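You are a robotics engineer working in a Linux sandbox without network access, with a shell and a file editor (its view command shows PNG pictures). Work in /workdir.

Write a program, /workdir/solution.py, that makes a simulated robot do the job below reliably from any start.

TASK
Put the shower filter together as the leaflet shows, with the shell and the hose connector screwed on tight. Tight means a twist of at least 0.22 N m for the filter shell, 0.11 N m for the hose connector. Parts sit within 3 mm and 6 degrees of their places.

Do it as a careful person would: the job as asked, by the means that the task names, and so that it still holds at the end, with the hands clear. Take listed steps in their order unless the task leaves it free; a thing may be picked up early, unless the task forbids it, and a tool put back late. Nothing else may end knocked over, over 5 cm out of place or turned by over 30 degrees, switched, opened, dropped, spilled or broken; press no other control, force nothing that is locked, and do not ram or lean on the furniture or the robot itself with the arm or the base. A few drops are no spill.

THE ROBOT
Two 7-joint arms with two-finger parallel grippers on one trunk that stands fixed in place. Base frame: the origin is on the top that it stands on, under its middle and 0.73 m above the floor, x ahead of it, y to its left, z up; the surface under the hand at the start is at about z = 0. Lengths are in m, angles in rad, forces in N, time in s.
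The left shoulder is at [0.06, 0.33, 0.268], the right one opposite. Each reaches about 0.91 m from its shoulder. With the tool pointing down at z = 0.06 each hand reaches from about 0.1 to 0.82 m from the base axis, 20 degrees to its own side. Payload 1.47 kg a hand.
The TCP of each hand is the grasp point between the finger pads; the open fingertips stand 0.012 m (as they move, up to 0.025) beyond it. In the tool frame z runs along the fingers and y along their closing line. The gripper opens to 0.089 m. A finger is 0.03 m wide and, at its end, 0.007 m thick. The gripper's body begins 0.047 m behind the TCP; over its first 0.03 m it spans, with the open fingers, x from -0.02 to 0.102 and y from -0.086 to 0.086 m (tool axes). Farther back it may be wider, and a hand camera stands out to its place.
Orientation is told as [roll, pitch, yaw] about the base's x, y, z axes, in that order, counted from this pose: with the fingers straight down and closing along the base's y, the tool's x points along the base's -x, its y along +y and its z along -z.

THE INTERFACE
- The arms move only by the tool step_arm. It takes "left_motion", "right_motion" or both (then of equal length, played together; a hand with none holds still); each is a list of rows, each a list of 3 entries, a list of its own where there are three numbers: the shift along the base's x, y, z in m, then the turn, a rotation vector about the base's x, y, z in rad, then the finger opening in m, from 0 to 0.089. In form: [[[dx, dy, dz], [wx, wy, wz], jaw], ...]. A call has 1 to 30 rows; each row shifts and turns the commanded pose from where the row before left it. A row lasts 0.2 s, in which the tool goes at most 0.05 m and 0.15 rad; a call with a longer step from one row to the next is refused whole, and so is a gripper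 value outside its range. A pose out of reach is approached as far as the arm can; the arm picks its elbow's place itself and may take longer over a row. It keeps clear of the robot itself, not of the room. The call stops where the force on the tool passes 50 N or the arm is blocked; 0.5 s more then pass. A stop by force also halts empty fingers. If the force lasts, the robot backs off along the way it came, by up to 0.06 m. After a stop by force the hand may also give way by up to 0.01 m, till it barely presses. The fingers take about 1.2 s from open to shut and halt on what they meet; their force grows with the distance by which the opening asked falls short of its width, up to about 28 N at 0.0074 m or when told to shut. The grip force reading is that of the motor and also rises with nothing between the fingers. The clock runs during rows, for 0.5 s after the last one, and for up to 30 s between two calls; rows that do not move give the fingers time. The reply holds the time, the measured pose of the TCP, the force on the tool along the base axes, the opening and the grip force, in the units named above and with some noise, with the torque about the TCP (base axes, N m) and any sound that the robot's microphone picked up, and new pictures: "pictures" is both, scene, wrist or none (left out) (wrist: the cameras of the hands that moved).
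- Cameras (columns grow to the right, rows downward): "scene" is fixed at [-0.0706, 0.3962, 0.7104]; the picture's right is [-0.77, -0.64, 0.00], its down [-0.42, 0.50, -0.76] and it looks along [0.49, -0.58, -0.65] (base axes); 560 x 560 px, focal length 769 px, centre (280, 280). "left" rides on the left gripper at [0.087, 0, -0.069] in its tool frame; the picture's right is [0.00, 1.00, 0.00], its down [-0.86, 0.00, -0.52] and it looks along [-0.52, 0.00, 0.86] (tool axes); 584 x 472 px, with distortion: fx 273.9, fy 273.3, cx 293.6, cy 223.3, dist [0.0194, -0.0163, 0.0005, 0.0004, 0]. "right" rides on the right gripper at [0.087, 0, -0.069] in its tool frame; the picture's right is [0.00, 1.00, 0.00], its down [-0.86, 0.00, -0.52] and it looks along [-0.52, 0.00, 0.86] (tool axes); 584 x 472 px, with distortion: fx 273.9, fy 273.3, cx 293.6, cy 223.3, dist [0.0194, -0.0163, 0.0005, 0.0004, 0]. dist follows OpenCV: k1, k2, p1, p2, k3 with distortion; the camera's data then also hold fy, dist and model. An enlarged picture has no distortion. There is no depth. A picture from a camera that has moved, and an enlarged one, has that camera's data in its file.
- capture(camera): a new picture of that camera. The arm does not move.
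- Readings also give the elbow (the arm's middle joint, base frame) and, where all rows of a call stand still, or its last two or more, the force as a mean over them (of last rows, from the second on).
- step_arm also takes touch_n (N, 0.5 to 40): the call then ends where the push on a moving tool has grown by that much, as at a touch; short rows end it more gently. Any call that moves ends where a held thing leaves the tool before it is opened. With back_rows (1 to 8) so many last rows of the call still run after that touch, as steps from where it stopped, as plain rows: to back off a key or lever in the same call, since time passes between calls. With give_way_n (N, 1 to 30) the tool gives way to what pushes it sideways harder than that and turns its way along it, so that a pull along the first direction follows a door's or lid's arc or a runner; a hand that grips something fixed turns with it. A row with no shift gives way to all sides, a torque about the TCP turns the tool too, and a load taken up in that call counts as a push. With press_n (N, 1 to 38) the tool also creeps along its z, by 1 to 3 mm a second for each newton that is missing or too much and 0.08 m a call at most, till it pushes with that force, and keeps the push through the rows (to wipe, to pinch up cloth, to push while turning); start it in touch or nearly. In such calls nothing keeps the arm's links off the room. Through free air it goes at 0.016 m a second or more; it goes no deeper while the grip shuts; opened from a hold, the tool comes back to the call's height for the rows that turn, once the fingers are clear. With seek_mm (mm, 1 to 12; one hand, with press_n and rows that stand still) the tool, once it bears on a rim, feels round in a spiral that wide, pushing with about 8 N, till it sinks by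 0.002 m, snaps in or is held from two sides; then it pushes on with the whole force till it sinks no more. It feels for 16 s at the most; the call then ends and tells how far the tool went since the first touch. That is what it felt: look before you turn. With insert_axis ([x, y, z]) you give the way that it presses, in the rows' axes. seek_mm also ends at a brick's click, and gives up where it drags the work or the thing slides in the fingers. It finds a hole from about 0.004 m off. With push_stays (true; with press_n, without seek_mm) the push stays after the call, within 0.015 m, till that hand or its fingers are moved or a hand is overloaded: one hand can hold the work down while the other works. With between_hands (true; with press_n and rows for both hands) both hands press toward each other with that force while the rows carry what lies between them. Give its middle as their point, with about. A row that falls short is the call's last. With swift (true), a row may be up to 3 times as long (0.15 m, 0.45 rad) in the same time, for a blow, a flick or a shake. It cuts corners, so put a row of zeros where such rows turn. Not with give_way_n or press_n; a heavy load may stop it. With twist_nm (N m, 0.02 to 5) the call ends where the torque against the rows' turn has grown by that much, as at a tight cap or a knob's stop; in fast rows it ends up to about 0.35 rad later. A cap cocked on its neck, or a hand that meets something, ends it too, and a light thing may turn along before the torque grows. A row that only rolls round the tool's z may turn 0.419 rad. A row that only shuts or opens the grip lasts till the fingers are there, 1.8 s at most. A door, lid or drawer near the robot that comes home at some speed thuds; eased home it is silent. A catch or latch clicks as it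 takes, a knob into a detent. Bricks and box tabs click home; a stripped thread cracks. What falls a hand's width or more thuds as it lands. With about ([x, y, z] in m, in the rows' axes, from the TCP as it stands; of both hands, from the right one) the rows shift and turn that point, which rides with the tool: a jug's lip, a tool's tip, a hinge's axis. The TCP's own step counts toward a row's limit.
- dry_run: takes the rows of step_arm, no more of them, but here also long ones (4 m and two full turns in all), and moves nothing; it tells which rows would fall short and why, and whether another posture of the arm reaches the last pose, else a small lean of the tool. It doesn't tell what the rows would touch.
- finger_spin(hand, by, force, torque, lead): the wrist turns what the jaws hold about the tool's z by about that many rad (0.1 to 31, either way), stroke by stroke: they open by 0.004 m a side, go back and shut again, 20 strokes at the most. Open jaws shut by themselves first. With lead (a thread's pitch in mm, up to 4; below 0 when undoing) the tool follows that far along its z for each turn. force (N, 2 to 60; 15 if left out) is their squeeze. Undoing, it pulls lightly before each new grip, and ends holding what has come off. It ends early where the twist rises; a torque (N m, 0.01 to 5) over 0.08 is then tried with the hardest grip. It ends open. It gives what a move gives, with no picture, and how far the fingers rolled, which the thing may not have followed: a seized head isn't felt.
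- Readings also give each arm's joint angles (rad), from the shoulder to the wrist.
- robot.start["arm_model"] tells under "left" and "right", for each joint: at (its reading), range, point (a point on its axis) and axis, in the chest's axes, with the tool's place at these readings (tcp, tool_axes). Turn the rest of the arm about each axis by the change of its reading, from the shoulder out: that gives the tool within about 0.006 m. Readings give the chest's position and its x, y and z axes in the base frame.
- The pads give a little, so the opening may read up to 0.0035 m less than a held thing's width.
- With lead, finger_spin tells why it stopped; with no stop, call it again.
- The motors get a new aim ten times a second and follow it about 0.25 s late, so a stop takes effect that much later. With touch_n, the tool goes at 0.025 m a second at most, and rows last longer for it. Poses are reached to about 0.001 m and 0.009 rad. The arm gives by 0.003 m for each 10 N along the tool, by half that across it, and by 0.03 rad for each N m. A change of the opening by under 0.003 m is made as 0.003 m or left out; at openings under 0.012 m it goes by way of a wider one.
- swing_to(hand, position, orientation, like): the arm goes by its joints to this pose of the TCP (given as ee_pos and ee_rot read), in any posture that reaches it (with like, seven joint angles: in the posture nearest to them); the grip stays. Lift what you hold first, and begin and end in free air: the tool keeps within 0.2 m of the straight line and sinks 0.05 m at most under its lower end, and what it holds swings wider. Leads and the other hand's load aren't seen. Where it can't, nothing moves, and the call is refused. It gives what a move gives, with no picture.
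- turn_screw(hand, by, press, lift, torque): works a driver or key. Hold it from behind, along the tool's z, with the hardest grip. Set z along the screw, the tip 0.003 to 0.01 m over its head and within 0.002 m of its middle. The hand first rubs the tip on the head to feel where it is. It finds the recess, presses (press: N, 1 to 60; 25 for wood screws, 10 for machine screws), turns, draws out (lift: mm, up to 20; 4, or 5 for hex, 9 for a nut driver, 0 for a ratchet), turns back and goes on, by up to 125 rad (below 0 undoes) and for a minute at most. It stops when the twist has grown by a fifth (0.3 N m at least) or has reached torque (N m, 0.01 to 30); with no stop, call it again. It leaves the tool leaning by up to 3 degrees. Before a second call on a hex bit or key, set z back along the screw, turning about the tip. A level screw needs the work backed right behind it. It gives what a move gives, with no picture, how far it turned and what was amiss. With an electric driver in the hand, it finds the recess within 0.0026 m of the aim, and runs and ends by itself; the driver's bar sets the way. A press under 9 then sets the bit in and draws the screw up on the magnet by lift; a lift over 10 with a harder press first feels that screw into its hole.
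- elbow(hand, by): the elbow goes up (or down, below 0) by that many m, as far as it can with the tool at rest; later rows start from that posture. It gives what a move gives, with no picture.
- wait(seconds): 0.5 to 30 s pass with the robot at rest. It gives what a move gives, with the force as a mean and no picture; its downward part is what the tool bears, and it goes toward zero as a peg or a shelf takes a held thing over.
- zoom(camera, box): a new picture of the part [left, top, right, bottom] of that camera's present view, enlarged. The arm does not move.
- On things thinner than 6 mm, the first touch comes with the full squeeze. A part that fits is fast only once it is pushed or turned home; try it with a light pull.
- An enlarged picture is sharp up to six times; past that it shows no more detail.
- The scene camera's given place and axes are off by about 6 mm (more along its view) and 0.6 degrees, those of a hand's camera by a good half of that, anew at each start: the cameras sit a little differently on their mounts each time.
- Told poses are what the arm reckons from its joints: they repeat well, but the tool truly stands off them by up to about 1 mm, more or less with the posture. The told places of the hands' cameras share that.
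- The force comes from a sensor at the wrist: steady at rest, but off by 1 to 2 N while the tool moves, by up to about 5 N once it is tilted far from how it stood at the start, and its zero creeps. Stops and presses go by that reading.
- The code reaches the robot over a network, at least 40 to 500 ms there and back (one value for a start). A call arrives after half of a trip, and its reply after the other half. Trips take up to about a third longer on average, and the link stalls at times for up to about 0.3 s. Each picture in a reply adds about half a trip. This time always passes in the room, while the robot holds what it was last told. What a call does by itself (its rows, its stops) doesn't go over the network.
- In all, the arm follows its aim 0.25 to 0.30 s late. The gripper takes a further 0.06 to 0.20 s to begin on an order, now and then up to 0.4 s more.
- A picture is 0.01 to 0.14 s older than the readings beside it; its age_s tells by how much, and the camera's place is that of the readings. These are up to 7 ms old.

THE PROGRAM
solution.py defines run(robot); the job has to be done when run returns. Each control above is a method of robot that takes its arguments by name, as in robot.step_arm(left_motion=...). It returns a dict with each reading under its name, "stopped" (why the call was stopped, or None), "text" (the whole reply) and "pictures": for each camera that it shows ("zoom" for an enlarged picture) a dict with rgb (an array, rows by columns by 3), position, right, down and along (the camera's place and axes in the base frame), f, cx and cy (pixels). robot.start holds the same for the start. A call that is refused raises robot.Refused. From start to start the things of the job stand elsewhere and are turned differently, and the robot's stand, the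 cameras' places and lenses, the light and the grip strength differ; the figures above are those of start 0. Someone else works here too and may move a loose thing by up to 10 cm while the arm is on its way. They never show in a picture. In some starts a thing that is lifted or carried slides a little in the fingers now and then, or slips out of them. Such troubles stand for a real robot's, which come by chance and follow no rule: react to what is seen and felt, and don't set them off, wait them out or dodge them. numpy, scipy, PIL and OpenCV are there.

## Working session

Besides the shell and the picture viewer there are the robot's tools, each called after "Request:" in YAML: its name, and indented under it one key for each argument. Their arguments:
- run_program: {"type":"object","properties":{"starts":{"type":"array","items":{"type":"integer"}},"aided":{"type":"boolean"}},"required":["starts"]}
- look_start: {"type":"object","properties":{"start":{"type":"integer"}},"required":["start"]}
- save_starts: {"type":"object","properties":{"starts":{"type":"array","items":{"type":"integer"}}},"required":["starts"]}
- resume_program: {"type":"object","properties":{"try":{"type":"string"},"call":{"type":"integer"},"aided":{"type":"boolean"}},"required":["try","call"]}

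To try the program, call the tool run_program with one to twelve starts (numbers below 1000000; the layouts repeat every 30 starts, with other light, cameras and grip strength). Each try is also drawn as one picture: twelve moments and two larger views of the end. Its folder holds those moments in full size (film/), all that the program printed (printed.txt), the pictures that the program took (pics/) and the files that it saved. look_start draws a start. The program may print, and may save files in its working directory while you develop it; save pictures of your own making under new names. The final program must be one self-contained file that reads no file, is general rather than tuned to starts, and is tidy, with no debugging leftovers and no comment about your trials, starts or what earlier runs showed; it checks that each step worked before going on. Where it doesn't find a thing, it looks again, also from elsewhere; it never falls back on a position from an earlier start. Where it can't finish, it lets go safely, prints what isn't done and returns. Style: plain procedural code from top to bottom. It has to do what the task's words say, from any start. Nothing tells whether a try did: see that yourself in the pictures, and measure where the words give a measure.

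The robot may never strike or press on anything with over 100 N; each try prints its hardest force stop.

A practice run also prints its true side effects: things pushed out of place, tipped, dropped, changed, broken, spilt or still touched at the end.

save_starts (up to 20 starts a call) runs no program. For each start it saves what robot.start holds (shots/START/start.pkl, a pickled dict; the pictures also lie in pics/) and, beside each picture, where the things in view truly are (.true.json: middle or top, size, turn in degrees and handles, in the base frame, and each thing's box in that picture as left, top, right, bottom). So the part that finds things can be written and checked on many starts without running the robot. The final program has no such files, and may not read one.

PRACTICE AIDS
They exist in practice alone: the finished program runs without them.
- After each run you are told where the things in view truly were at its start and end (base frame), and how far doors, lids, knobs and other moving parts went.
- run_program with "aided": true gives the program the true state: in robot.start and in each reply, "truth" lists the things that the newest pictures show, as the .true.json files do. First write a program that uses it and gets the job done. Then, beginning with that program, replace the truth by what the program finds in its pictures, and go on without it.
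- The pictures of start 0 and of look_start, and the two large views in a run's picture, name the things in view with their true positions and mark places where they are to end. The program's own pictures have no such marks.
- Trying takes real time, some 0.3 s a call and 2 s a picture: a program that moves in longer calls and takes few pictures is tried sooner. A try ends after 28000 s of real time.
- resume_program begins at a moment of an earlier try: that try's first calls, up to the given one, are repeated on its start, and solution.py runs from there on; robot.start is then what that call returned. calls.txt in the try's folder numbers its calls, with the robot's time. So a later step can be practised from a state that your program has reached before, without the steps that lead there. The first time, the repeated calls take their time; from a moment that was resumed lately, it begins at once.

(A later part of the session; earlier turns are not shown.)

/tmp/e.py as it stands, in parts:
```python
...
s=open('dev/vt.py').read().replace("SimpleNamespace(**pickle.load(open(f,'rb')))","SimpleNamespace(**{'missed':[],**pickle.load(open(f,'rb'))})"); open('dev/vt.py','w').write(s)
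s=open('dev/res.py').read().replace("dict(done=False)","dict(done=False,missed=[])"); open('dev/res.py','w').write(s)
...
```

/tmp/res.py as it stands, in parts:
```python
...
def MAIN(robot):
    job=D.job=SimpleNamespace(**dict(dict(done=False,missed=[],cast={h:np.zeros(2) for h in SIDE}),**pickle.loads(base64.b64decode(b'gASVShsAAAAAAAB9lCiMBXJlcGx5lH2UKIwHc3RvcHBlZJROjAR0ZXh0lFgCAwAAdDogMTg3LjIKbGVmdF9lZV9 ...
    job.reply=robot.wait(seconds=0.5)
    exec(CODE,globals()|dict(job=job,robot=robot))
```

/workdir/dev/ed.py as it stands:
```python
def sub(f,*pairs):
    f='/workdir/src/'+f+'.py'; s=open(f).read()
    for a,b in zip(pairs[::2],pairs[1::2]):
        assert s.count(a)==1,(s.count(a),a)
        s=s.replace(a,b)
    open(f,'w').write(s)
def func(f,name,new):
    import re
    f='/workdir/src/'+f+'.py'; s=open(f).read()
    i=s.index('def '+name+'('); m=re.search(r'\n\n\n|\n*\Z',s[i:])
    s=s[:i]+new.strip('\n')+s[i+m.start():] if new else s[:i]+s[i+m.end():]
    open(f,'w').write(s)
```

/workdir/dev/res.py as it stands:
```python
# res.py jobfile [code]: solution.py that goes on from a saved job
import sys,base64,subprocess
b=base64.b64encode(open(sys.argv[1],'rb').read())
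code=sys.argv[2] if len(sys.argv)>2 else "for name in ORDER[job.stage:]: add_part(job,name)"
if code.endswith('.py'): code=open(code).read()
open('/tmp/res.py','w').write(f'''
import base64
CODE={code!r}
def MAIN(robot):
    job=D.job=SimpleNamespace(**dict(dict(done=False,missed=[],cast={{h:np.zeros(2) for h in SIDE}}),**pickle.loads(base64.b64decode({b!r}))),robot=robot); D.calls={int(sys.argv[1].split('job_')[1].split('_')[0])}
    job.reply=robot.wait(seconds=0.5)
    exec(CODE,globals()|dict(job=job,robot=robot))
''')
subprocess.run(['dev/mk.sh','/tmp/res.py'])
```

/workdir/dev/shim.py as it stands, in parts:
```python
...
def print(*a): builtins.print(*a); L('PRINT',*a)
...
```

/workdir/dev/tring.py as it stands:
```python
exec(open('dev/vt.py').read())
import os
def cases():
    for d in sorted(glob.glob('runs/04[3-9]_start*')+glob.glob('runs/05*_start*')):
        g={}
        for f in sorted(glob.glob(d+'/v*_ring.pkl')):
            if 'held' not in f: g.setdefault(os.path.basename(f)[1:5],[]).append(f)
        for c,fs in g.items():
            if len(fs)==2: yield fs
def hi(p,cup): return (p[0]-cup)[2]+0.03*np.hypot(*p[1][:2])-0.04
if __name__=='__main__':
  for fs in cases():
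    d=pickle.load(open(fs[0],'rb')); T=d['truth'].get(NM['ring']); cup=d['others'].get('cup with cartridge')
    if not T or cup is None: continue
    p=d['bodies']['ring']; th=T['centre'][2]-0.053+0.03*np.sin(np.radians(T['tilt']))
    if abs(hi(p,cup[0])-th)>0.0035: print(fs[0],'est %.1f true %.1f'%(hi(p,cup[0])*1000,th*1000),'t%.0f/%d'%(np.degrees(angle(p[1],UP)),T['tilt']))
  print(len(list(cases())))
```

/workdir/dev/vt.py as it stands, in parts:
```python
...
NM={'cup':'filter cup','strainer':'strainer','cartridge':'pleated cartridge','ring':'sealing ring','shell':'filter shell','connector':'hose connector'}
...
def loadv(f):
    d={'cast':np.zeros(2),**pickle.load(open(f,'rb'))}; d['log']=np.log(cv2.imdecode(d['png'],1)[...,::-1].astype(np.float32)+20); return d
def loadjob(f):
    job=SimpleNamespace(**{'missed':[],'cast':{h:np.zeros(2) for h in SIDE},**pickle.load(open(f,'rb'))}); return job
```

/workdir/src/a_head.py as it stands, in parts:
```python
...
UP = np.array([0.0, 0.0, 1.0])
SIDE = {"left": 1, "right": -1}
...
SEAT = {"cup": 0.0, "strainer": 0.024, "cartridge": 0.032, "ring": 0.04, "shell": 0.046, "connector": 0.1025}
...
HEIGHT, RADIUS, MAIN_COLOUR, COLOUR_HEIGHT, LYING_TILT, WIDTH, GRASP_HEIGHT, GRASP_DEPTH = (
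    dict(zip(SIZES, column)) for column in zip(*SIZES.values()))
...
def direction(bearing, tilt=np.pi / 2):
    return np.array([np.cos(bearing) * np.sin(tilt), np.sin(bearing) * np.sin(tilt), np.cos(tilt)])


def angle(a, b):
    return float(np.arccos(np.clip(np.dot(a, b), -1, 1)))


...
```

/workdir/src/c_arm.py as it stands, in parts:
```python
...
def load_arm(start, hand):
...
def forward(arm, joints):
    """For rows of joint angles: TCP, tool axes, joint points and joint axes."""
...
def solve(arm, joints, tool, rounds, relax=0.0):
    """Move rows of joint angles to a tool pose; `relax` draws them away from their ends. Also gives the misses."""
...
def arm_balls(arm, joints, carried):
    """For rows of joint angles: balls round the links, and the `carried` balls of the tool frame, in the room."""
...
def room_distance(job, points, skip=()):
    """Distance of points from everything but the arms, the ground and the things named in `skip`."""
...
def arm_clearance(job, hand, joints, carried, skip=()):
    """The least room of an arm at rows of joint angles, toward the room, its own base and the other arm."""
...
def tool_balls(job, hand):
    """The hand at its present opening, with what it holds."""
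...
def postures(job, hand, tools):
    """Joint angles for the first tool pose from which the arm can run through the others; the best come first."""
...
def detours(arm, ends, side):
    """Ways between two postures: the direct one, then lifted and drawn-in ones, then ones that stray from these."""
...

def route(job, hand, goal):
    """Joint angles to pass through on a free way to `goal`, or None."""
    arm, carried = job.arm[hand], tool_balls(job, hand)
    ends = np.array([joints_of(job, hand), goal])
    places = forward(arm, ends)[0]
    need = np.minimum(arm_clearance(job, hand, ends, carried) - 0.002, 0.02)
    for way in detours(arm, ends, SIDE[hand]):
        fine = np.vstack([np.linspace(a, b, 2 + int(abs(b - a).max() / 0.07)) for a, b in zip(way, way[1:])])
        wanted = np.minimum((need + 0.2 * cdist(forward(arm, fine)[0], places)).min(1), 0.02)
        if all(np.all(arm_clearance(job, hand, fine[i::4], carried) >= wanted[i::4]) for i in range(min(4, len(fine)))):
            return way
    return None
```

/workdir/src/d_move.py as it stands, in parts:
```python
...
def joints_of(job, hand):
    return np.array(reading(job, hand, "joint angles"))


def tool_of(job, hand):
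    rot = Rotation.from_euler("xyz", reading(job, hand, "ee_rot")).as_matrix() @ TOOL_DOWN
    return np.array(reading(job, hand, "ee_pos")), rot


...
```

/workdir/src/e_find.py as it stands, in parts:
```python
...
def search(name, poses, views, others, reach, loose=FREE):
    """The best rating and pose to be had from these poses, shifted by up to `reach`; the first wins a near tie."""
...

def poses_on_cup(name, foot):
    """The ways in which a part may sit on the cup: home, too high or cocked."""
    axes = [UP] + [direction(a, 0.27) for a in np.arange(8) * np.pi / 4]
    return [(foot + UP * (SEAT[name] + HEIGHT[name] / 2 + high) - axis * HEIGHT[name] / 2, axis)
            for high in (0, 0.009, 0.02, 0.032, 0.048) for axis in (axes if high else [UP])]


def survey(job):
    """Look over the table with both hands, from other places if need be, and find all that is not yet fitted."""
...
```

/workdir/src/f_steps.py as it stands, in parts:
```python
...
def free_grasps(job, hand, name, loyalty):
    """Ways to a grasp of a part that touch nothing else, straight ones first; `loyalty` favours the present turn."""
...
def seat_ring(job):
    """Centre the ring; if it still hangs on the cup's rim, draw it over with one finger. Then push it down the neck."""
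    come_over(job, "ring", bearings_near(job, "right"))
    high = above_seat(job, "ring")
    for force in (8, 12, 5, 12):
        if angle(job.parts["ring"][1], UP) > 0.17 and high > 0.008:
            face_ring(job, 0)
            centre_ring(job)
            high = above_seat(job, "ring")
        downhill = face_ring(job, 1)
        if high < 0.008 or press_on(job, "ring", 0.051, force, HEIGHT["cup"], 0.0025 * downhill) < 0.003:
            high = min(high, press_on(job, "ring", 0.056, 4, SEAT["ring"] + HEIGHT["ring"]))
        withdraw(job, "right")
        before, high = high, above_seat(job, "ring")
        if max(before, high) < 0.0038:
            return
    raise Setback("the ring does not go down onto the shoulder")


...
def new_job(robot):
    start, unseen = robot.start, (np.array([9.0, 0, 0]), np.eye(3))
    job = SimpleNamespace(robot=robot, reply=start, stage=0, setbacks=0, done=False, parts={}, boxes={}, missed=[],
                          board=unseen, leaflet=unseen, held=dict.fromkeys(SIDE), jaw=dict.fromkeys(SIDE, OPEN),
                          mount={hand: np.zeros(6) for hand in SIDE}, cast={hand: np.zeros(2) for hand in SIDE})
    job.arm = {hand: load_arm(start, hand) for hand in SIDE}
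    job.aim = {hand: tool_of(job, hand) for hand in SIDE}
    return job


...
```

View /tmp/a.png

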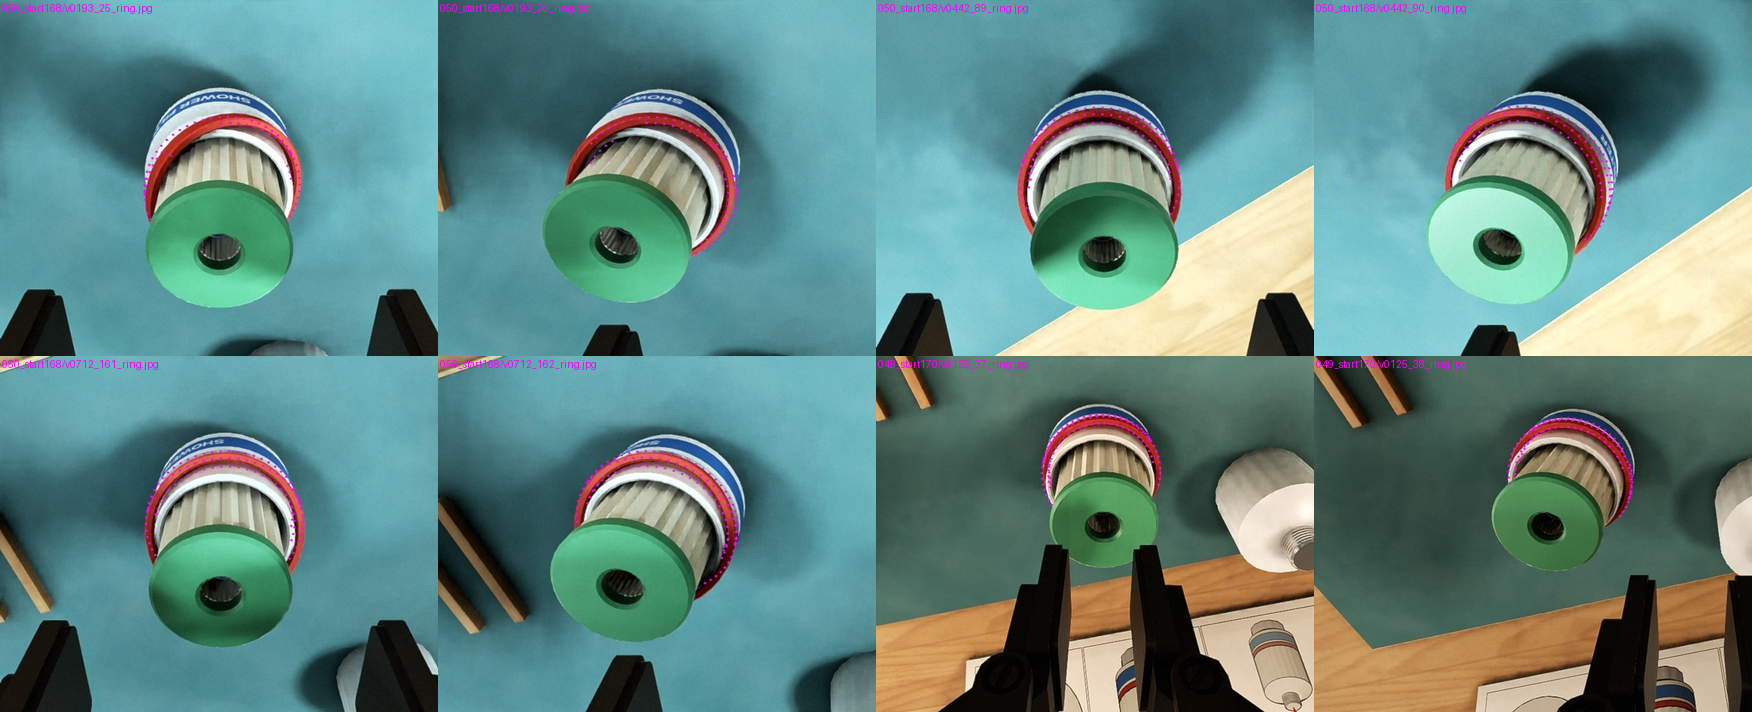

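```bash
cd /workdir && cat > /tmp/t2.py <<'EOF'
__name__='x'
exec(open('dev/tring.py').read())
def P(foot,spec,n):
    out=[(foot+UP*0.04,UP)]
    for high,tilt in spec:
        for a in np.arange(n)*2*np.pi/n:
            ax=direction(a,tilt); out.append((foot+UP*(0.043+high)-ax*0.003,ax))
    return out
V=[lambda f:(poses_on_cup('ring',f),0.009),lambda f:(poses_on_cup('ring',f),0.003),lambda f:(P(f,[(0.01,0.36),(0.012,0.21),(0.02,0.27)],12),0.003),lambda f:(P(f,[(0.01,0.36),(0.012,0.21),(0.02,0.27)],12),0.009)]
rows=[]
for fs in list(cases())[int(sys.argv[1])::2]:
    views=[loadv(f) for f in fs]; d=views[0]; T=d['truth'].get(NM['ring']); cup=d['others'].get('cup with cartridge')
    if not T or cup is None: continue
    th=T['centre'][2]-0.053+0.03*np.sin(np.radians(T['tilt'])); row=[th]
    for v in V:
        poses,reach=v(cup[0]); r,p=search('ring',poses,views,d['others'],reach); row+=[hi(p,cup[0]),r]
    r,p=search('ring',poses[:1],views,d['others'],0.0,(0.001,0.0003,0.005)); row+=[r]
    rows.append(row)
np.save('/tmp/r%s.npy'%sys.argv[1],rows)
EOF
time (python /tmp/t2.py 0 & python /tmp/t2.py 1; wait); cat > /tmp/t3.py <<'EOF'
import numpy as np
np.set_printoptions(precision=2,suppress=True,linewidth=170)
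R=np.vstack([np.load('/tmp/r0.npy'),np.load('/tmp/r1.npy')]); s=R[:,0]<0.003; print(s.sum(),(~s).sum())
for k in range((R.shape[1]-2)//2):
    h=R[:,1+2*k]*1000; print(k,'seated max',np.sort(h[s])[-5:],'cocked min',np.sort(h[~s])[:6],'rms',np.sqrt(np.mean((h-R[:,0]*1000)**2)).round(2),'rating',R[:,2+2*k].mean().round(3))
print(np.sort(R[s,-1])[:8],np.sort(R[~s,-1])[-8:])
EOF
python /tmp/t3.py
```

```text
57 55
0 seated max [2.57 2.84 2.86 4.2  4.62] cocked min [ 3.45 12.12 12.75 13.54 13.76 14.08] rms 2.72 rating 0.789
1 seated max [2.57 2.84 2.86 4.2  4.62] cocked min [ 3.45 12.12 12.75 13.54 13.76 14.08] rms 2.7 rating 0.788
2 seated max [2.56 2.57 2.86 4.2  4.62] cocked min [12.2  13.13 13.99 14.46 14.95 15.23] rms 1.45 rating 0.801
3 seated max [2.56 2.57 2.86 4.2  4.62] cocked min [12.2  13.13 13.99 14.46 14.95 15.23] rms 1.45 rating 0.801
[0.36 0.37 0.4  0.43 0.76 0.77 0.78 0.78] [0.59 0.59 0.59 0.59 0.6  0.64 0.66 0.69]
real	2m3.169s
user	4m1.944s
sys	0m1.411s
```

```bash
cd /workdir && cat > /tmp/e1.py <<'EOF'
exec(open('dev/ed.py').read())
sub('f_steps','''    for force in (8, 12, 5, 12):
        if angle(job.parts["ring"][1], UP) > 0.17 and high > 0.008:''','''    for steep, force in ((0.3, 8), (0.17, 12), (0.3, 5), (0.17, 12)):
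        if angle(job.parts["ring"][1], UP) > steep and high > 0.008:''','max(before, high) < 0.0038','max(before, high) < 0.005')
func('e_find','poses_on_cup','''
def poses_on_cup(name, foot):
    """The ways in which a part may sit on the cup: home, too high or cocked."""
    cocked = (0.01, 0.36), (0.012, 0.21), (0.02, 0.27), (0.032, 0.27), (0.048, 0.27)
    ways = [(high, UP) for high in (0, 0.009, 0.02, 0.032, 0.048)]
    ways += [(high, direction(a, tilt)) for high, tilt in cocked for a in np.arange(12) * np.pi / 6]
    return [(foot + UP * (SEAT[name] + HEIGHT[name] / 2 + high) - axis * HEIGHT[name] / 2, axis) for high, axis in ways]
''')
EOF
python /tmp/e1.py; grep -n "cpu [0-9]*\.[0-9]" runs/044_start29/log.txt | awk '{if ($NF>4) print}'; grep -h REFUSED runs/049_start*/log.txt | cut -c1-220
```

```text
14:  12  16  find_parts ->  cpu 16.0
149:  93 165  find_parts ->  cpu 14.9
435: 281 577  find_parts ->  cpu 11.5
857: 416 903  find_parts ->  cpu 4.9
 178 295    REFUSED swing_to it found no way there; nothing moved
 256 483    REFUSED swing_to it found no way there; nothing moved
 258 486    REFUSED swing_to it found no way there; nothing moved
 261 491    REFUSED swing_to it found no way there; nothing moved
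 390 758   REFUSED swing_to it found no way there; nothing moved
 391 758   REFUSED swing_to it found no way there; nothing moved
 339 700   REFUSED swing_to it found no way there; nothing moved
 341 702   REFUSED swing_to it found no way there; nothing moved
 343 704   REFUSED swing_to it found no way there; nothing moved
 389 781    REFUSED swing_to it found no way there; nothing moved
```

```bash
cd /workdir && W=170 dev/lg 044_start29 268 330 | awk '{k=$0; if (k==p || k==pp) c++; else {if(c) print "   ... x" c; c=0; print}; pp=p; p=k}'; sed -n 436,760p runs/044_start29/log.txt | grep -c "travel -> False"; sed -n 436,760p runs/044_start29/log.txt | grep "travel -> False" | awk '{n[$1]++; s[$1]+=$NF} END{for(k in n) print k,n[k],s[k]}'
```

```text
 269 564 HELD connector 0.15 [397.6 1.7 54.4] tilt 13.3 err[-21.8 -38.2 46.4] t111 d[-5.0 2.7 5.8] was [403.3 1.5 60.2] tilt 0.1 err[-19.7 -36.5 52.7] t111
 269 564 PRINT Trying again: the connector is not in the hand as it should be.
 269 564 let_go
 270 565 .step_ l [329.4 520.3 329.9] [-2.54] F[-0.2 0.3 0.0] M[-0.03 -0.03 -0.01] w88.8 g0 row 1: the held thing left the tool
 273 569 survey
 281 577 find_parts
 281 577 find_parts -> cpu 11.5
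 281 577 FOUND cup with shell [326.8 35.3 10.1] tilt 0.3 err[1.6 2.3 0.1] t0
 281 577 FOUND connector [417.2 24.7 28.1] tilt 106.0 err[0.8 3.1 0.3] t109
 281 577 add_part connector
 281 577 take connector
 283 595 travel -> False cpu 0.0
   ... x5
 285 599 SEE connector 0.40 1 [416.1 23.3 27.7] tilt 106.4 err[0.2 1.5 -0.2] t109
 288 603 SEE connector 0.42 2 [416.1 23.3 28.6] tilt 106.7 err[0.1 1.5 0.6] t109
 289 603 SEE cup with shell 0.87 1 [324.6 33.8 10.0] tilt 0.0 err[-0.4 0.8 0.0] t0
 289 603 travel -> False cpu 0.0
   ... x6
 291 609 .step_ r touch=4 [423.8 39.7 40.5] [0.00 0.51 1.14] F[0.0 -0.4 -0.3] M[0.04 0.00 -0.01] w43.6 g0 conn[423 37 23] y132 t109 cup[325 33 38] y92 t0
 292 611 .step_ r [423.9 39.6 40.5] [0.00 0.51 1.14] F[0.1 -0.4 -0.1] M[0.04 0.01 -0.01] w29.6 g24 conn[423 37 23] y132 t109 cup[325 33 38] y92 t0
 293 613 .step_ r [423.9 39.6 90.0] [0.00 0.51 1.14] F[-0.2 -0.2 -0.8] M[0.01 -0.04 0.01] w29.6 g24 conn[423 37 73] y132 t109 cup[325 33 38] y92 t0
 294 613 HELD connector 0.46 [416.9 24.4 76.9] tilt 107.7 err[0.7 1.6 -1.4] t109 d[-1.7 -0.2 0.4] was [416.1 23.3 78.1] tilt 106.7 err[0.1 0.5 0.1] t109
 294 613 set_down right
 295 616 .swing r [424.5 38.9 179.7] [0.00 0.51 1.14] F[-0.6 -0.6 -1.0] M[0.04 -0.08 0.03] w29.6 g24 conn[424 37 163] y132 t109 cup[325 33 38] y92 t0
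 296 618 .swing r [385.8 63.1 179.6] [0.40 0.46 2.40] F[-0.1 -0.7 -0.6] M[0.10 -0.03 0.01] w29.6 g24 conn[382 58 164] y176 t107 cup[325 33 38] y92 t0
 297 620 .swing r [347.8 87.6 179.6] [0.69 0.09 -2.69] F[0.4 -0.4 -0.4] M[0.06 0.04 -0.01] w29.6 g24 conn[347 76 167] y18 t87 cup[325 33 38] y92 t0
 298 622 .swing r [309.4 111.9 179.9] [0.64 -0.45 -1.54] F[0.7 -0.3 0.1] M[0.07 0.14 -0.01] w29.6 g24 conn[319 100 172] y86 t56 cup[325 33 38] y92 t0
 299 624 .swing r [270.8 136.5 179.8] [0.01 -0.82 -0.01] F[1.7 0.1 0.8] M[0.00 0.31 -0.01] w29.6 g24 conn[286 136 174] y135 t32 cup[325 33 38] y92 t0
 300 625 .swing r [271.5 136.1 86.6] [0.01 -0.82 -0.01] F[1.8 -0.1 0.7] M[0.01 0.30 0.01] w29.6 g24 conn[287 135 81] y136 t32 cup[325 33 38] y92 t0
 301 632 .step_ r touch=2.5 [271.6 136.3 38.6] [0.01 -0.82 -0.01] F[1.7 -0.7 1.7] M[0.00 0.32 0.03] w29.6 g24 conn[287 135 33] y136 t32 cup[325 33 38] y92 t0 row 25: TOUC
 304 635 SEE connector 0.48 1 [275.5 136.8 10.0] tilt 0.0 err[1.5 0.8 -0.5] t0
 304 635 take connector
 305 636 travel -> False cpu 2.4
 305 636 travel -> False cpu 2.3
   ... x3
 305 636 travel -> False cpu 2.3
 305 636 travel -> False cpu 2.5
   ... x1
 305 636 travel -> False cpu 2.6
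 305 636 travel -> False cpu 2.4
 305 636 travel -> False cpu 3.2
 305 636 travel -> False cpu 2.3
   ... x1
 305 636 travel -> False cpu 2.4
   ... x1
 305 636 travel -> False cpu 2.5
 305 636 travel -> False cpu 2.7
   ... x1
 305 636 travel -> False cpu 2.6
   ... x1
 305 636 travel -> False cpu 3.0
 305 636 travel -> False cpu 2.2
   ... x1
 305 636 travel -> False cpu 2.4
   ... x1
 305 636 travel -> False cpu 2.5
   ... x3
 305 636 travel -> False cpu 2.8
   ... x1
 305 636 travel -> False cpu 3.1
 305 636 travel -> False cpu 2.3
 305 636 travel -> False cpu 3.0
   ... x1
 305 636 travel -> False cpu 2.4
 305 636 travel -> False cpu 2.5
 305 636 travel -> False cpu 2.6
 305 636 travel -> False cpu 2.8
 305 636 travel -> False cpu 2.5
 305 636 travel -> False cpu 2.7
   ... x1
 305 636 travel -> False cpu 2.3
   ... x1
 305 636 travel -> False cpu 2.4
 305 636 travel -> False cpu 2.2
   ... x2
 305 636 travel -> False cpu 2.5
 305 636 travel -> False cpu 2.3
 305 636 travel -> False cpu 2.6
   ... x1
 305 636 travel -> False cpu 3.2
   ... x1
 305 636 travel -> False cpu 3.0
 305 636 travel -> False cpu 2.2
   ... x2
 305 636 travel -> False cpu 2.3
 305 636 travel -> False cpu 2.7
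 305 636 travel -> False cpu 2.6
   ... x2
 305 636 travel -> False cpu 2.4
   ... x3
 305 636 travel -> False cpu 2.5
   ... x3
 305 636 travel -> False cpu 2.5
   ... x1
 305 636 travel -> False cpu 3.0
 305 636 travel -> False cpu 2.5
 305 636 travel -> False cpu 3.1
   ... x1
 305 636 travel -> False cpu 3.0
 305 636 travel -> False cpu 2.4
 305 636 travel -> False cpu 2.9
 305 636 travel -> False cpu 2.5
 305 636 travel -> False cpu 3.0
 305 636 travel -> False cpu 2.6
 305 636 travel -> False cpu 2.9
   ... x1
 305 636 travel -> False cpu 2.7
   ... x1
 305 636 travel -> False cpu 2.2
   ... x3
 305 636 travel -> False cpu 2.5
   ... x2
 305 636 travel -> False cpu 2.3
 305 636 travel -> False cpu 2.9
   ... x1
 305 636 travel -> False cpu 3.0
   ... x2
 305 636 travel -> False cpu 2.2
 305 636 travel -> False cpu 2.1
   ... x2
 305 636 travel -> False cpu 2.2
   ... x3
 305 636 travel -> False cpu 1.9
   ... x1
 308 669 SEE connector 0.54 1 [275.1 137.5 10.0] tilt 0.0 err[1.1 1.5 -0.5] t0
 309 669 SEE cup with shell 0.80 1 [326.5 33.7 10.0] tilt 0.0 err[1.5 0.7 0.0] t0
 311 676 .step_ r touch=4 [275.7 137.3 36.6] [0.26] F[0.4 -0.1 -0.3] M[0.02 0.06 0.00] w43.6 g0 conn[274 136 28] y139 t0 cup[325 33 38] y92 t0
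 312 678 .step_ r [275.8 137.6 37.1] [0.26] F[0.3 0.0 0.2] M[0.01 0.06 0.00] w30.0 g24 conn[274 136 28] y139 t0 cup[325 33 38] y92 t0
 313 680 .step_ r [275.4 137.6 87.3] [0.26] F[0.3 0.0 -0.7] M[-0.01 0.03 0.00] w30.0 g24 conn[273 136 78] y139 t0 cup[325 33 38] y92 t0
 314 680 HELD connector 0.57 [273.2 137.1 61.9] tilt 0.9 err[0.0 0.9 1.4] t0 d[1.5 -0.0 -1.7] was [274.7 137.5 60.2] tilt 0.0 err[1.7 1.5 -0.3] t0
 314 680 put_on right connector
 315 682 .swing r [275.3 137.2 180.0] [0.26] F[0.3 0.2 -0.8] M[-0.02 0.03 0.00] w30.0 g24 conn[274 136 170] y139 t0 cup[325 33 38] y92 t0
 316 684 .swing r [325.6 92.8 180.4] [0.00 0.01 0.26] F[0.1 0.1 -0.3] M[-0.01 0.01 0.00] w30.0 g24 conn[324 91 171] y139 t0 cup[325 33 38] y92 t0
 317 686 .swing r [377.0 47.8 180.8] [0.00 0.02 0.26] F[0.2 0.0 -0.6] M[0.00 0.01 0.00] w30.0 g24 conn[375 46 171] y139 t1 cup[325 33 38] y92 t0
 318 688 .swing r [376.9 47.0 170.3] [0.00 0.02 0.26] F[0.2 0.2 -0.6] M[-0.03 0.03 0.00] w30.0 g23 conn[375 46 161] y139 t1 cup[325 33 38] y92 t0
 319 688 HELD connector 0.61 [374.6 46.1 145.1] tilt 0.3 err[-0.4 0.0 1.6] t1 d[-0.2 -0.3 -0.1] was [374.4 46.3 144.9] tilt 0.2 err[-0.6 0.3 1.4] t1
 320 688 SEE cup with shell 0.84 1 [325.4 34.0 10.0] tilt 0.0 err[0.4 1.0 0.0] t0
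 321 691 .step_ r [328.2 34.4 170.5] [0.00 0.02 0.26] F[0.1 0.2 -0.4] M[-0.04 0.00 0.00] w30.0 g24 conn[326 33 161] y139 t1 cup[325 33 38] y92 t0
 322 695 .step_ r touch=2.5 [328.0 35.0 150.2] [-0.00 0.02 0.26] F[0.2 0.1 -0.2] M[-0.01 0.08 0.00] w30.0 g24 conn[326 34 140] y139 t1 cup[325 33 38] y92 t0 row 13: TOUCH
 323 713 .step_ r press=10 seek_=3 [326.5 35.6 142.8] [-0.00 0.01 0.24] F[2.3 -1.5 7.4] M[-0.08 -0.06 0.01] w29.6 g24 conn[324 34 135] y143 t1 cup[325 34 38] y96 t1 the r
 324 720 .step_ r press=5 twist=0.08 [319.7 38.0 141.7] [-0.00 0.02 2.35] F[-1.1 0.4 4.6] M[-0.06 0.05 0.00] w29.6 g24 conn[321 35 134] y-95 t0 cup[321 36 38] y65 t0
 326 724 run_down connector
 326 724 travel -> False cpu 0.1
   ... x1
 329 731 SEE connector 0.39 1 [320.0 36.8 114.3] tilt 2.0 err[0.4 1.2 -2.2] t0
125
283 6 0
289 7 0
305 110 271.6
326 2 0.2
```

```bash
cd /workdir && cat > /tmp/t4.py <<'EOF'
exec(open('dev/vt.py').read())
job=loadjob('runs/044_start29/job_304_take.pkl'); hand='right'; arm=job.arm[hand]
now=joints_of(job,hand); carried_=tool_balls(job,hand); print(tool_of(job,hand)[0],now,arm.low,arm.high)
print('start',arm_clearance(job,hand,now[None],carried_)*1000)
def why(j):
    c,r=arm_balls(arm,j[None],carried_); c=c[0]; d=room_distance(job,c)-r; i=d[4:].argmin()+4
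    fixed,sizes=arm_balls(job.arm['left'],joints_of(job,'left')[None],tool_balls(job,'left')); e=cdist(c,fixed[0])-r[:,None]-sizes
    return i,c[i],round(d[i]*1000),'other',np.unravel_index(e.argmin(),e.shape),round(e.min()*1000)
print(why(now))
tools=next(free_grasps(job,hand,'connector',0.03)); goal=postures(job,hand,tools)[0]; ends=np.array([now,goal]); print(goal,arm_clearance(job,hand,ends,carried_)*1000)
for k,way in zip(range(7),detours(arm,ends,-1)):
    fine = np.vstack([np.linspace(a, b, 2 + int(abs(b - a).max() / 0.07)) for a, b in zip(way, way[1:])])
    c=arm_clearance(job,hand,fine,carried_); print((c*1000).round()); print(why(fine[c.argmin()]))
EOF
python /tmp/t4.py
```

```text
[0.25 0.14 0.07] [ 1.23  0.4   0.25  2.16 -1.23  0.99 -0.74] [-3.05 -2.02 -3.05 -0.05 -3.05 -1.66 -3.05] [3.05 2.06 3.05 3.16 3.05 3.11 3.05]
start [19.64]
(np.int64(42), array([0.26, 0.16, 0.05]), 20, 'other', (np.int64(17), np.int64(3)), 27)
[ 1.14  0.3   0.    2.03  0.    0.81 -2.  ] [19.64 37.27]
[20. 13.  7.  3. -0. -1. -0.  0.  1.  2.  3.  4.  6.  9. 12. 17. 22. 28. 35. 37.]
(np.int64(42), array([0.26, 0.14, 0.05]), -1, 'other', (np.int64(17), np.int64(3)), 17)
[20. 20. 20. 17. 12.  6.  2. -1. -3. -3. -3.  3. 10. 18. 20. 23. 27. 27. 28. 29. 32. 35. 39. 37. 37. 37.]
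(np.int64(42), array([0.26, 0.16, 0.06]), 16, 'other', (np.int64(17), np.int64(3)), -3)
[ 20.  20.  20.   4.   0. -10.  -9. -14.  -5.   7.  18.  18.  16.  15.  16.  18.  17.  17.  19.  20.  20.  20.  13.   1. -12. -12.  -6.  -9.  -0.  23.  37.  37.  37.]
(np.int64(49), array([0.31, 0.03, 0.07]), -14, 'other', (np.int64(17), np.int64(3)), 139)
[ 20.  20.  20.   8.  -9. -14. -11. -10.   0.  21.  34.  61.  83.  63.  44.  25.  25.  28.  31.  34.  37.  41.  44.  47.  50.  53.  57.  57.  76.  96.  90.  71.  53.
  40.  27.   2.  -6.  -6. -11.  14.  37.  37.  37.]
(np.int64(100), array([0.33, 0.02, 0.09]), -14, 'other', (np.int64(17), np.int64(3)), 101)
[20. 19. 16. 12.  6.  6. 15. 22. 24. 24. 25. 29. 29. 39. 51. 63. 66. 67. 67. 65. 63. 63. 62. 63. 63. 54. 50. 37.]
(np.int64(16), array([0.09, 0.07, 0.38]), 6, 'other', (np.int64(17), np.int64(5)), 35)
[20. 19. 16. 12.  6.  6. 11. 21. 32. 43. 38. 39. 47. 49. 63. 63. 63. 63. 63. 63. 62. 62. 62. 48. 46. 39. 38. 43. 41. 46. 52. 63. 63. 54. 50. 37.]
(np.int64(16), array([0.09, 0.07, 0.38]), 6, 'other', (np.int64(17), np.int64(5)), 35)
[ 20.  19.  16.  12.   6.   6.  15.  29.  44.  58.  65.  71.  83.  99. 117. 115. 100.  85.  69.  53.  36.  36.  47.  58.  69.  80.  91.  91. 109. 126. 140. 120.  98.
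  78.  61.  55.  53.  50.  46.  53.  63.  63.  54.  50.  37.]
(np.int64(16), array([0.09, 0.07, 0.38]), 6, 'other', (np.int64(17), np.int64(5)), 35)
```

```bash
cd /workdir && cat > /tmp/e1.py <<'EOF'
exec(open('dev/ed.py').read())
func('c_arm','detours','''
def detours(arm, ends, side, rng):
    """Ways between two postures: the direct one, then lifted and drawn-in ones, then ones that stray from these."""
    yield ends
    places, count = forward(arm, ends)[0], 3 + int(abs(ends[1] - ends[0]).max() / 1.2)
    heights = 0.0, 0.18, 0.24, 0.3, 0.38, 0.12
    for stray, height, inward in itertools.product((0, 0.3, 0.6, 0.9), heights, (0, 0.6, 1)):
        stops, line = np.linspace(*ends, count), np.linspace(*places, count)
        line[:, 2] = np.maximum(line[:, 2], height)
        line[1:-1, :2] += inward * ([0.34, side * 0.22] - line[1:-1, :2]) + stray * rng.uniform(-0.1, 0.1, 2)
        line[[0, -1], :2] += stray * rng.uniform(-0.05, 0.05, (2, 2)) * (rng.random() < 0.5)
        stops[1:-1] += stray * rng.uniform(-1, 1, 7)
        way = np.vstack([ends[0], solve(arm, stops, (line, forward(arm, stops)[1]), 12)[0], ends[1]])
        yield np.clip(way, np.minimum(arm.low + 0.08, ends.min(0)), np.maximum(arm.high - 0.08, ends.max(0)))
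''')
func('c_arm','route','''
def route(job, hand, goal):
    """Joint angles to pass through on a free way to `goal`, or None; each search in vain lowers the room asked for."""
    arm, balls = job.arm[hand], tool_balls(job, hand)
    ends = np.array([joints_of(job, hand), goal])
    places, room = forward(arm, ends)[0], max(0.02 - 0.0007 * job.dead_ends[hand], 0.006)
    need = np.minimum(arm_clearance(job, hand, ends, balls) - 0.002, room)
    for way in detours(arm, ends, SIDE[hand], np.random.default_rng(job.dead_ends[hand])):
        fine = np.vstack([np.linspace(a, b, 2 + int(abs(b - a).max() / 0.07)) for a, b in zip(way, way[1:])])
        wanted = np.minimum((need + 0.2 * cdist(forward(arm, fine)[0], places)).min(1), room)
        batches = [slice(i, None, 4) for i in range(min(4, len(fine)))]
        if all(np.all(arm_clearance(job, hand, fine[batch], balls) >= wanted[batch]) for batch in batches):
            job.dead_ends[hand] = 0
            return way
    job.dead_ends[hand] += 1
    return None
''')
sub('f_steps','''    job.arm = {hand: load_arm(start, hand) for hand in SIDE}
''','''    job.dead_ends = dict.fromkeys(SIDE, 0)
    job.arm = {hand: load_arm(start, hand) for hand in SIDE}
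''')
EOF
python /tmp/e1.py
sed -i "s/{'missed':\[\],/{'missed':[],'dead_ends':dict.fromkeys(SIDE,0),/" dev/vt.py; sed -i "s/dict(done=False,/dict(done=False,dead_ends=dict.fromkeys(SIDE,0),/" dev/res.py
cat > /tmp/t4.py <<'EOF'
exec(open('dev/vt.py').read())
job=loadjob('runs/044_start29/job_304_take.pkl'); hand='right'; arm=job.arm[hand]; n=0
for tools in free_grasps(job,hand,'connector',0.03):
    for goal in postures(job,hand,tools)[:12:3]:
        way=route(job,hand,goal); n+=1
        if way is not None: print(n,forward(arm,way)[0],time.process_time()); sys.exit()
EOF
python /tmp/t4.py; cat dev/fake.py; ls dev
```

```text
4 [[ 0.25  0.14  0.07]
 [ 0.25  0.14  0.07]
 [ 0.43 -0.22  0.11]
 [ 0.42 -0.24  0.1 ]
 [ 0.28  0.14  0.11]
 [ 0.28  0.14  0.11]] 2.593446318
exec(open('/workdir/dev/vt.py').read())
def truth_job(s):
    vs,T,st=start_views(s)
    job = SimpleNamespace(reply=dict(st), parts={n:tpose(T,n) for n in NM}, boxes={}, missed=[], arm={h: load_arm(st, h) for h in SIDE}, mount={h: np.zeros(6) for h in SIDE},
                          held=dict.fromkeys(SIDE), jaw=dict.fromkeys(SIDE, 0.089),stage=0,surveys=0)
    b=T['teal work board']; R=turn(UP*np.radians(b['yaw']+90)); job.board=np.array(b['centre'])*[1,1,0],R
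    job.boxes['rails']=job.board[0]+R@RAILS[0],R,RAILS[1]
    b=T['shower filter leaflet']; R=turn(UP*np.radians(b['yaw']+90)); job.leaflet=np.array(b['centre'])*[1,1,0]-R[:,0]*0.0965,R
    if 'face cloth' in T: job.boxes['cloth']=np.array(T['face cloth']['centre'])*[1,1,0]+[.01,0,0],np.eye(3),np.array([.06,.125,.05])
    job.aim = {h: tool_of(job, h) for h in SIDE}
    return job
def setq(job,h,q):
    p,R=forward(job.arm[h],q[None])[:2]; job.reply.update({h+'_joint angles':list(q),h+'_ee_pos':p[0],h+'_ee_rot':Rotation.from_matrix(R[0]@TOOL_DOWN).as_euler('xyz')}); job.aim[h]=p[0],R[0]
def swing(job,h,q,depth=0): setq(job,h,q); LEGS.append(job.aim[h][0]); return True
LEGS=[]
cast.py
colstat.py
dims.py
ed.py
exp1.py
exp2.py
exp3.py
exp4.py
exp5.py
fake.py
kin.py
lg
lib0.py
lib1.py
mk.sh
mont.py
moves.py
rel.py
res.py
ringstat.py
ringsum.sh
ringtest.py
shim.py
sum.sh
tcol.py
tdet.py
tfetch.py
tguess.py
tring.py
tspots.py
tsurvey.py
vt.py
```

```bash
cd /workdir && sed -i "s/missed=\[\], arm/missed=[], dead_ends=dict.fromkeys(SIDE,0), setbacks=0, arm/" dev/fake.py && cat > dev/mover.py <<'EOF'
import pickle,glob,os,sys,re,numpy as np
NM={'cup':'filter cup','strainer':'strainer','cartridge':'pleated cartridge','ring':'sealing ring','shell':'filter shell','connector':'hose connector','cloth':'face cloth'}
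for d in sys.argv[1:]:
    log=open(d+'/log.txt').read().split('\n'); first={}; out=[]; done=set()
    held={n:min([int(l.split()[0]) for l in log if 'HELD '+n in l]+[9999]) for n in NM}
    for f in sorted(glob.glob(d+'/v*.pkl')):
        c=int(os.path.basename(f)[1:5]); T=pickle.load(open(f,'rb'))['truth']
        for n,k in NM.items():
            if k not in T or n in done or c>=held[n]: continue
            p=np.array(T[k]['centre'])
            if n in first and np.linalg.norm(p-first[n][1])>0.02: out.append('%s calls %d-%d by %.0f'%(n,first[n][0],c,np.linalg.norm(p-first[n][1])*1000))
            first[n]=c,p
    print(d[5:],out,[l.split()[0]+' '+l.split('again:')[1][:60] for l in log if 'Trying' in l][:2])
EOF
python dev/mover.py runs/03[34]_start* runs/04[249]_start*
```

```text
033_start0 [] ['313  the connector cannot be gripped straight.', '406  the connector cannot be gripped straight.']
033_start10 [] []
033_start11 [] []
033_start12 [] ['118  the ring is not in the hand as it should be.', '141  the right hand finds no free way to its work.']
033_start13 [] ['74  the cartridge is not where it was seen.', '99  the fingers did not close on the cartridge.']
033_start3 [] []
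033_start4 ['strainer calls 41-56 by 87'] ['44  the fingers did not close on the strainer.']
033_start5 [] []
033_start6 ['connector calls 237-251 by 87'] ['239  the fingers did not close on the connector.']
033_start7 [] ['243  the left arm cannot go the way planned.']
033_start8 ['strainer calls 28-43 by 79'] ['31  the fingers did not close on the strainer.', '82  the fingers did not close on the cartridge.']
033_start9 [] []
034_start0 [] ['255  the right hand finds no free way to its work.']
034_start1 [] ['194  the ring does not go down onto the shoulder.', '278  the ring does not go down onto the shoulder.']
034_start12 [] ['406  the connector does not get tight.', '442  the connector is not to be seen.']
034_start14 [] []
034_start15 [] []
034_start16 ['cartridge calls 62-71 by 51'] ['74  the cartridge is not where it was seen.', '202  the ring does not go down onto the shoulder.']
034_start17 ['shell calls 201-205 by 75'] ['208  the shell is not where it was seen.']
034_start5 ['cartridge calls 87-102 by 90'] ['90  the fingers did not close on the cartridge.']
042_start18 [] []
042_start19 [] []
042_start20 [] []
042_start21 ['strainer calls 45-60 by 77'] ['48  the fingers did not close on the strainer.', '469  the right hand finds no free way to its work.']
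042_start22 [] []
042_start23 [] []
042_start25 [] []
042_start26 [] ['246  the ring does not go down onto the shoulder.', '379  the ring does not go down onto the shoulder.']
044_start27 ['cartridge calls 74-89 by 56'] ['77  the fingers did not close on the cartridge.']
044_start28 ['cartridge calls 93-108 by 87'] ['96  the fingers did not close on the cartridge.', '284  the right arm was stopped on its way (stopped (right hand):']
044_start29 [] ['81  the cartridge did not come up with the hand.', '269  the connector is not in the hand as it should be.']
044_start31 [] []
044_start42 [] []
044_start46 [] ['85  the strainer is not where it was seen.', '121  the cup is not to be seen.']
044_start51 [] ['237  the right arm was stopped on its way (stopped (right hand):', '260  the connector did not come up with the hand.']
044_start56 [] []
049_start121 [] []
049_start124 [] []
049_start132 [] []
049_start168 [] ['287  the right arm was stopped on its way (stopped (right hand):', '313  the right arm was stopped on its way (stopped (right hand):']
049_start170 [] []
049_start175 [] []
049_start177 ['cup calls 25-28 by 54'] ['31  the fingers met something on their way to the cup.']
049_start46 ['cartridge calls 71-86 by 59'] ['74  the fingers did not close on the cartridge.']
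```

```bash
cd /workdir && grep -c "take cup$" runs/03[34]_start*/log.txt runs/04[249]_start*/log.txt | grep -v ":0" | wc -l;  grep "take cup with" runs/03[34]_start*/log.txt runs/04[249]_start*/log.txt; grep -h "PRINT Try" runs/03[34]_start*/log.txt runs/04[249]_start*/log.txt | sed 's/.*again: //' | cut -c1-70 | sort | uniq -c | sort -rn; W=150 dev/lg 042_start21 340 362 | grep -v travel
```

```text
24
runs/033_start13/log.txt: 134 275  take cup with strainer
runs/042_start21/log.txt: 356 734 take cup with connector
runs/044_start28/log.txt: 296 612  take cup with shell
      9 the ring does not go down onto the shoulder.
      6 the fingers did not close on the cartridge.
      5 the right arm was stopped on its way (stopped (right hand): the held t
      5 the connector is not to be seen.
      5 the connector cannot be gripped straight.
      4 the ring is not in the hand as it should be.
      4 the cup is not to be seen.
      3 the right hand finds no free way to its work.
      3 the fingers did not close on the strainer.
      3 the cartridge is not where it was seen.
      2 the strainer is not where it was seen.
      2 the connector does not get tight.
      1 the shell is not where it was seen.
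      1 the left arm was stopped on its way.
      1 the left arm cannot go the way planned.
      1 the fingers met something on their way to the cup.
      1 the fingers did not close on the connector.
      1 the connector is not in the hand as it should be.
      1 the connector did not come up with the hand.
      1 the cartridge did not come up with the hand.
 340 709 .step_ r [257.3 -109.4 141.8] [1.56] F[1.0 0.0 0.9] M[0.02 0.12 0.23] w29.6 g27 conn[257 -109 130] y-67 t0 cup[257 -109 38] y111 t0
 341 710 PRINT The connector is tightened with 0.25 N m.
 345 719 survey
 356 734 find_parts
 356 734 FOUND cup with connector [152.1 -342.7 30.0] tilt 90.1 err[-127.7 -217.5 -8.0] t0
 356 734 take cup with connector
 362 755 REFUSED swing_to it found no way there; nothing moved
```

```bash
cd /workdir && W=170 dev/lg 044_start28 278 330 | grep -v "travel\|swing r\|examine"; W=150 dev/lg 033_start13 120 136 | grep -v "travel\|swing r\|examine"
```

```text
 279 588 SEE connector 0.53 1 [351.3 -140.6 10.0] tilt 0.0 err[-0.7 -0.6 -0.5] t0
 280 593 .step_ r touch=4 [351.4 -140.7 36.7] [2.62] F[0.0 0.0 0.2] M[0.00 -0.01 0.00] w44.0 g0 conn[352 -140 28] y-157 t0 cup[265 5 38] y-48 t0
 281 594 .step_ r [351.3 -140.8 36.8] [2.62] F[0.1 -0.1 0.5] M[0.01 0.03 0.02] w29.7 g28 conn[352 -141 28] y-158 t0 cup[265 5 38] y-48 t0
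 282 597 .step_ r [351.6 -140.7 86.7] [2.62] F[0.2 0.2 -0.3] M[-0.03 0.03 0.03] w29.7 g28 conn[352 -140 78] y-158 t0 cup[265 5 38] y-48 t0
 283 597 HELD connector 0.62 [351.5 -140.6 61.0] tilt 0.7 err[-0.3 -0.7 0.5] t0 d[-0.0 0.2 -1.1] was [351.6 -140.5 59.9] tilt 0.0 err[-0.4 -0.5 -0.6] t0
 283 597 put_on right connector
 284 600 PRINT Trying again: the right arm was stopped on its way (stopped: the held thing left the tool; the commanded pose is now the measured one).
 284 600 let_go
 288 605 survey
 296 612 find_parts
 296 612 find_parts -> cpu 11.4
 296 612 FOUND cup with shell [264.1 4.4 10.1] tilt 0.3 err[-0.8 -0.6 0.1] t0
 296 612 FOUND connector [319.3 2.4 28.9] tilt 108.5 err[0.3 -3.4 0.4] t109
 296 612 add_part connector
 296 612 take cup with shell
 300 630 SEE cup with shell 0.82 1 [264.5 4.3 10.0] tilt 0.0 err[-0.5 -0.7 -0.0] t0
 301 630 SEE connector 0.39 1 [319.3 4.4 26.8] tilt 103.5 err[-0.1 -2.0 -0.3] t109
 303 636 .step_ r touch=4 [265.2 4.0 98.5] [-3.14] F[0.1 -0.4 0.3] M[0.05 0.01 0.02] w72.8 g0 conn[324 -10 23] y166 t109 cup[265 5 38] y-48 t0
 304 638 .step_ r [265.1 4.5 99.2] [-3.14] F[0.0 0.1 0.5] M[-0.01 0.01 0.03] w58.7 g27 conn[324 -10 23] y166 t109 cup[265 5 38] y-48 t0
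 305 641 .step_ r [264.7 4.2 148.8] [-3.14] F[-0.1 0.1 -2.7] M[-0.02 -0.03 0.00] w58.7 g27 conn[324 -10 23] y166 t109 cup[264 5 88] y-48 t0
 306 641 HELD cup with shell 0.79 [263.8 4.4 59.5] tilt 0.3 err[-0.3 -0.7 -0.5] t0 d[-0.3 -0.2 0.1] was [264.1 4.2 59.6] tilt 0.1 err[0.1 -0.9 -0.4] t0
 306 641 set_down right
 308 650 .step_ r touch=2.5 [250.4 42.0 99.1] [-3.14] F[-0.3 -0.4 -1.8] M[-0.03 0.00 0.02] w58.7 g28 conn[324 -10 23] y166 t109 cup[250 42 38] y-48 t0 row 27: TOUCH
 311 653 SEE cup with shell 0.80 1 [250.0 42.4 10.0] tilt 0.0 err[-0.0 -0.6 -0.0] t0
 311 653 take connector
 320 667 SEE connector 0.41 1 [320.4 5.3 28.7] tilt 110.6 err[0.2 -0.6 -0.5] t109
 323 672 SEE connector 0.41 2 [320.4 5.6 28.1] tilt 109.7 err[0.2 -0.5 -0.8] t109
 324 672 SEE cup with shell 0.75 1 [250.4 41.3 10.0] tilt 0.0 err[0.4 -1.7 -0.0] t0
 326 678 .step_ r touch=4 [324.8 -14.5 41.8] [0.00 1.17 -1.33] F[1.9 1.1 -0.5] M[-0.05 0.09 0.37] w44.0 g0 conn[324 -10 23] y166 t109 cup[250 43 38] y-48 t0
 327 679 .step_ r [324.7 -14.5 41.9] [0.00 1.17 -1.33] F[1.8 0.9 -0.1] M[-0.05 0.08 0.36] w29.9 g28 conn[324 -10 23] y167 t109 cup[250 43 38] y-48 t0
 328 681 .step_ r [324.8 -14.4 91.1] [0.00 1.16 -1.33] F[1.8 1.2 -1.4] M[-0.01 0.09 0.34] w29.9 g28 conn[324 -10 73] y167 t109 cup[250 43 38] y-48 t0
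 329 681 HELD connector 0.54 [320.6 4.6 77.5] tilt 110.4 err[0.4 -1.3 -1.6] t109 d[-0.2 -0.2 -1.0] was [320.5 5.7 77.2] tilt 109.6 err[0.3 -0.4 -1.6] t109
 329 681 set_down right
 120 256 .step_ l [445.0 -101.9 113.8] [-3.14] F[0.2 0.3 -1.0] M[-0.04 0.02 0.00] w42.9 g27 cart[445 -102 89] y14 t0 cup[290 2 38] y46 t0
 121 256 HELD cartridge 0.40 [443.7 -102.1 58.9] tilt 0.7 err[-2.0 0.1 -1.1] t0 d[-1.1 0.4 0.6] was [444.8 -101.7 59.5] tilt 0.0 err[-1.2 0.3 -0.5] t0
 121 256 put_on left cartridge
 122 259 .swing l [286.5 -37.0 162.2] [0.01 0.01 3.14] F[-0.4 -0.1 -0.1] M[0.00 -0.02 -0.01] w11.2 g1 stopped: the held thing left the tool
 122 259 PRINT Trying again: the left arm was stopped on its way.
 122 259 let_go
 126 264 survey
 134 275 find_parts
 134 275 find_parts -> cpu 12.1
 134 275 FOUND shell [350.7 -202.5 10.4] tilt 0.7 err[0.1 0.4 -0.1] t0
 134 275 FOUND cup with strainer [290.7 2.6 10.3] tilt 0.8 err[0.4 0.3 0.3] t0
 134 275 FOUND cartridge [317.9 -42.6 9.7] tilt 0.2 err[-0.2 1.4 -0.3] t0
 134 275 FOUND ring [264.6 -124.4 17.2] tilt 0.9 err[-0.4 0.7 0.2] t0
 134 275 FOUND connector [429.5 -4.0 10.4] tilt 1.4 err[0.3 0.4 -0.2] t0
 134 275 add_part cartridge
 134 275 take cup with strainer
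```

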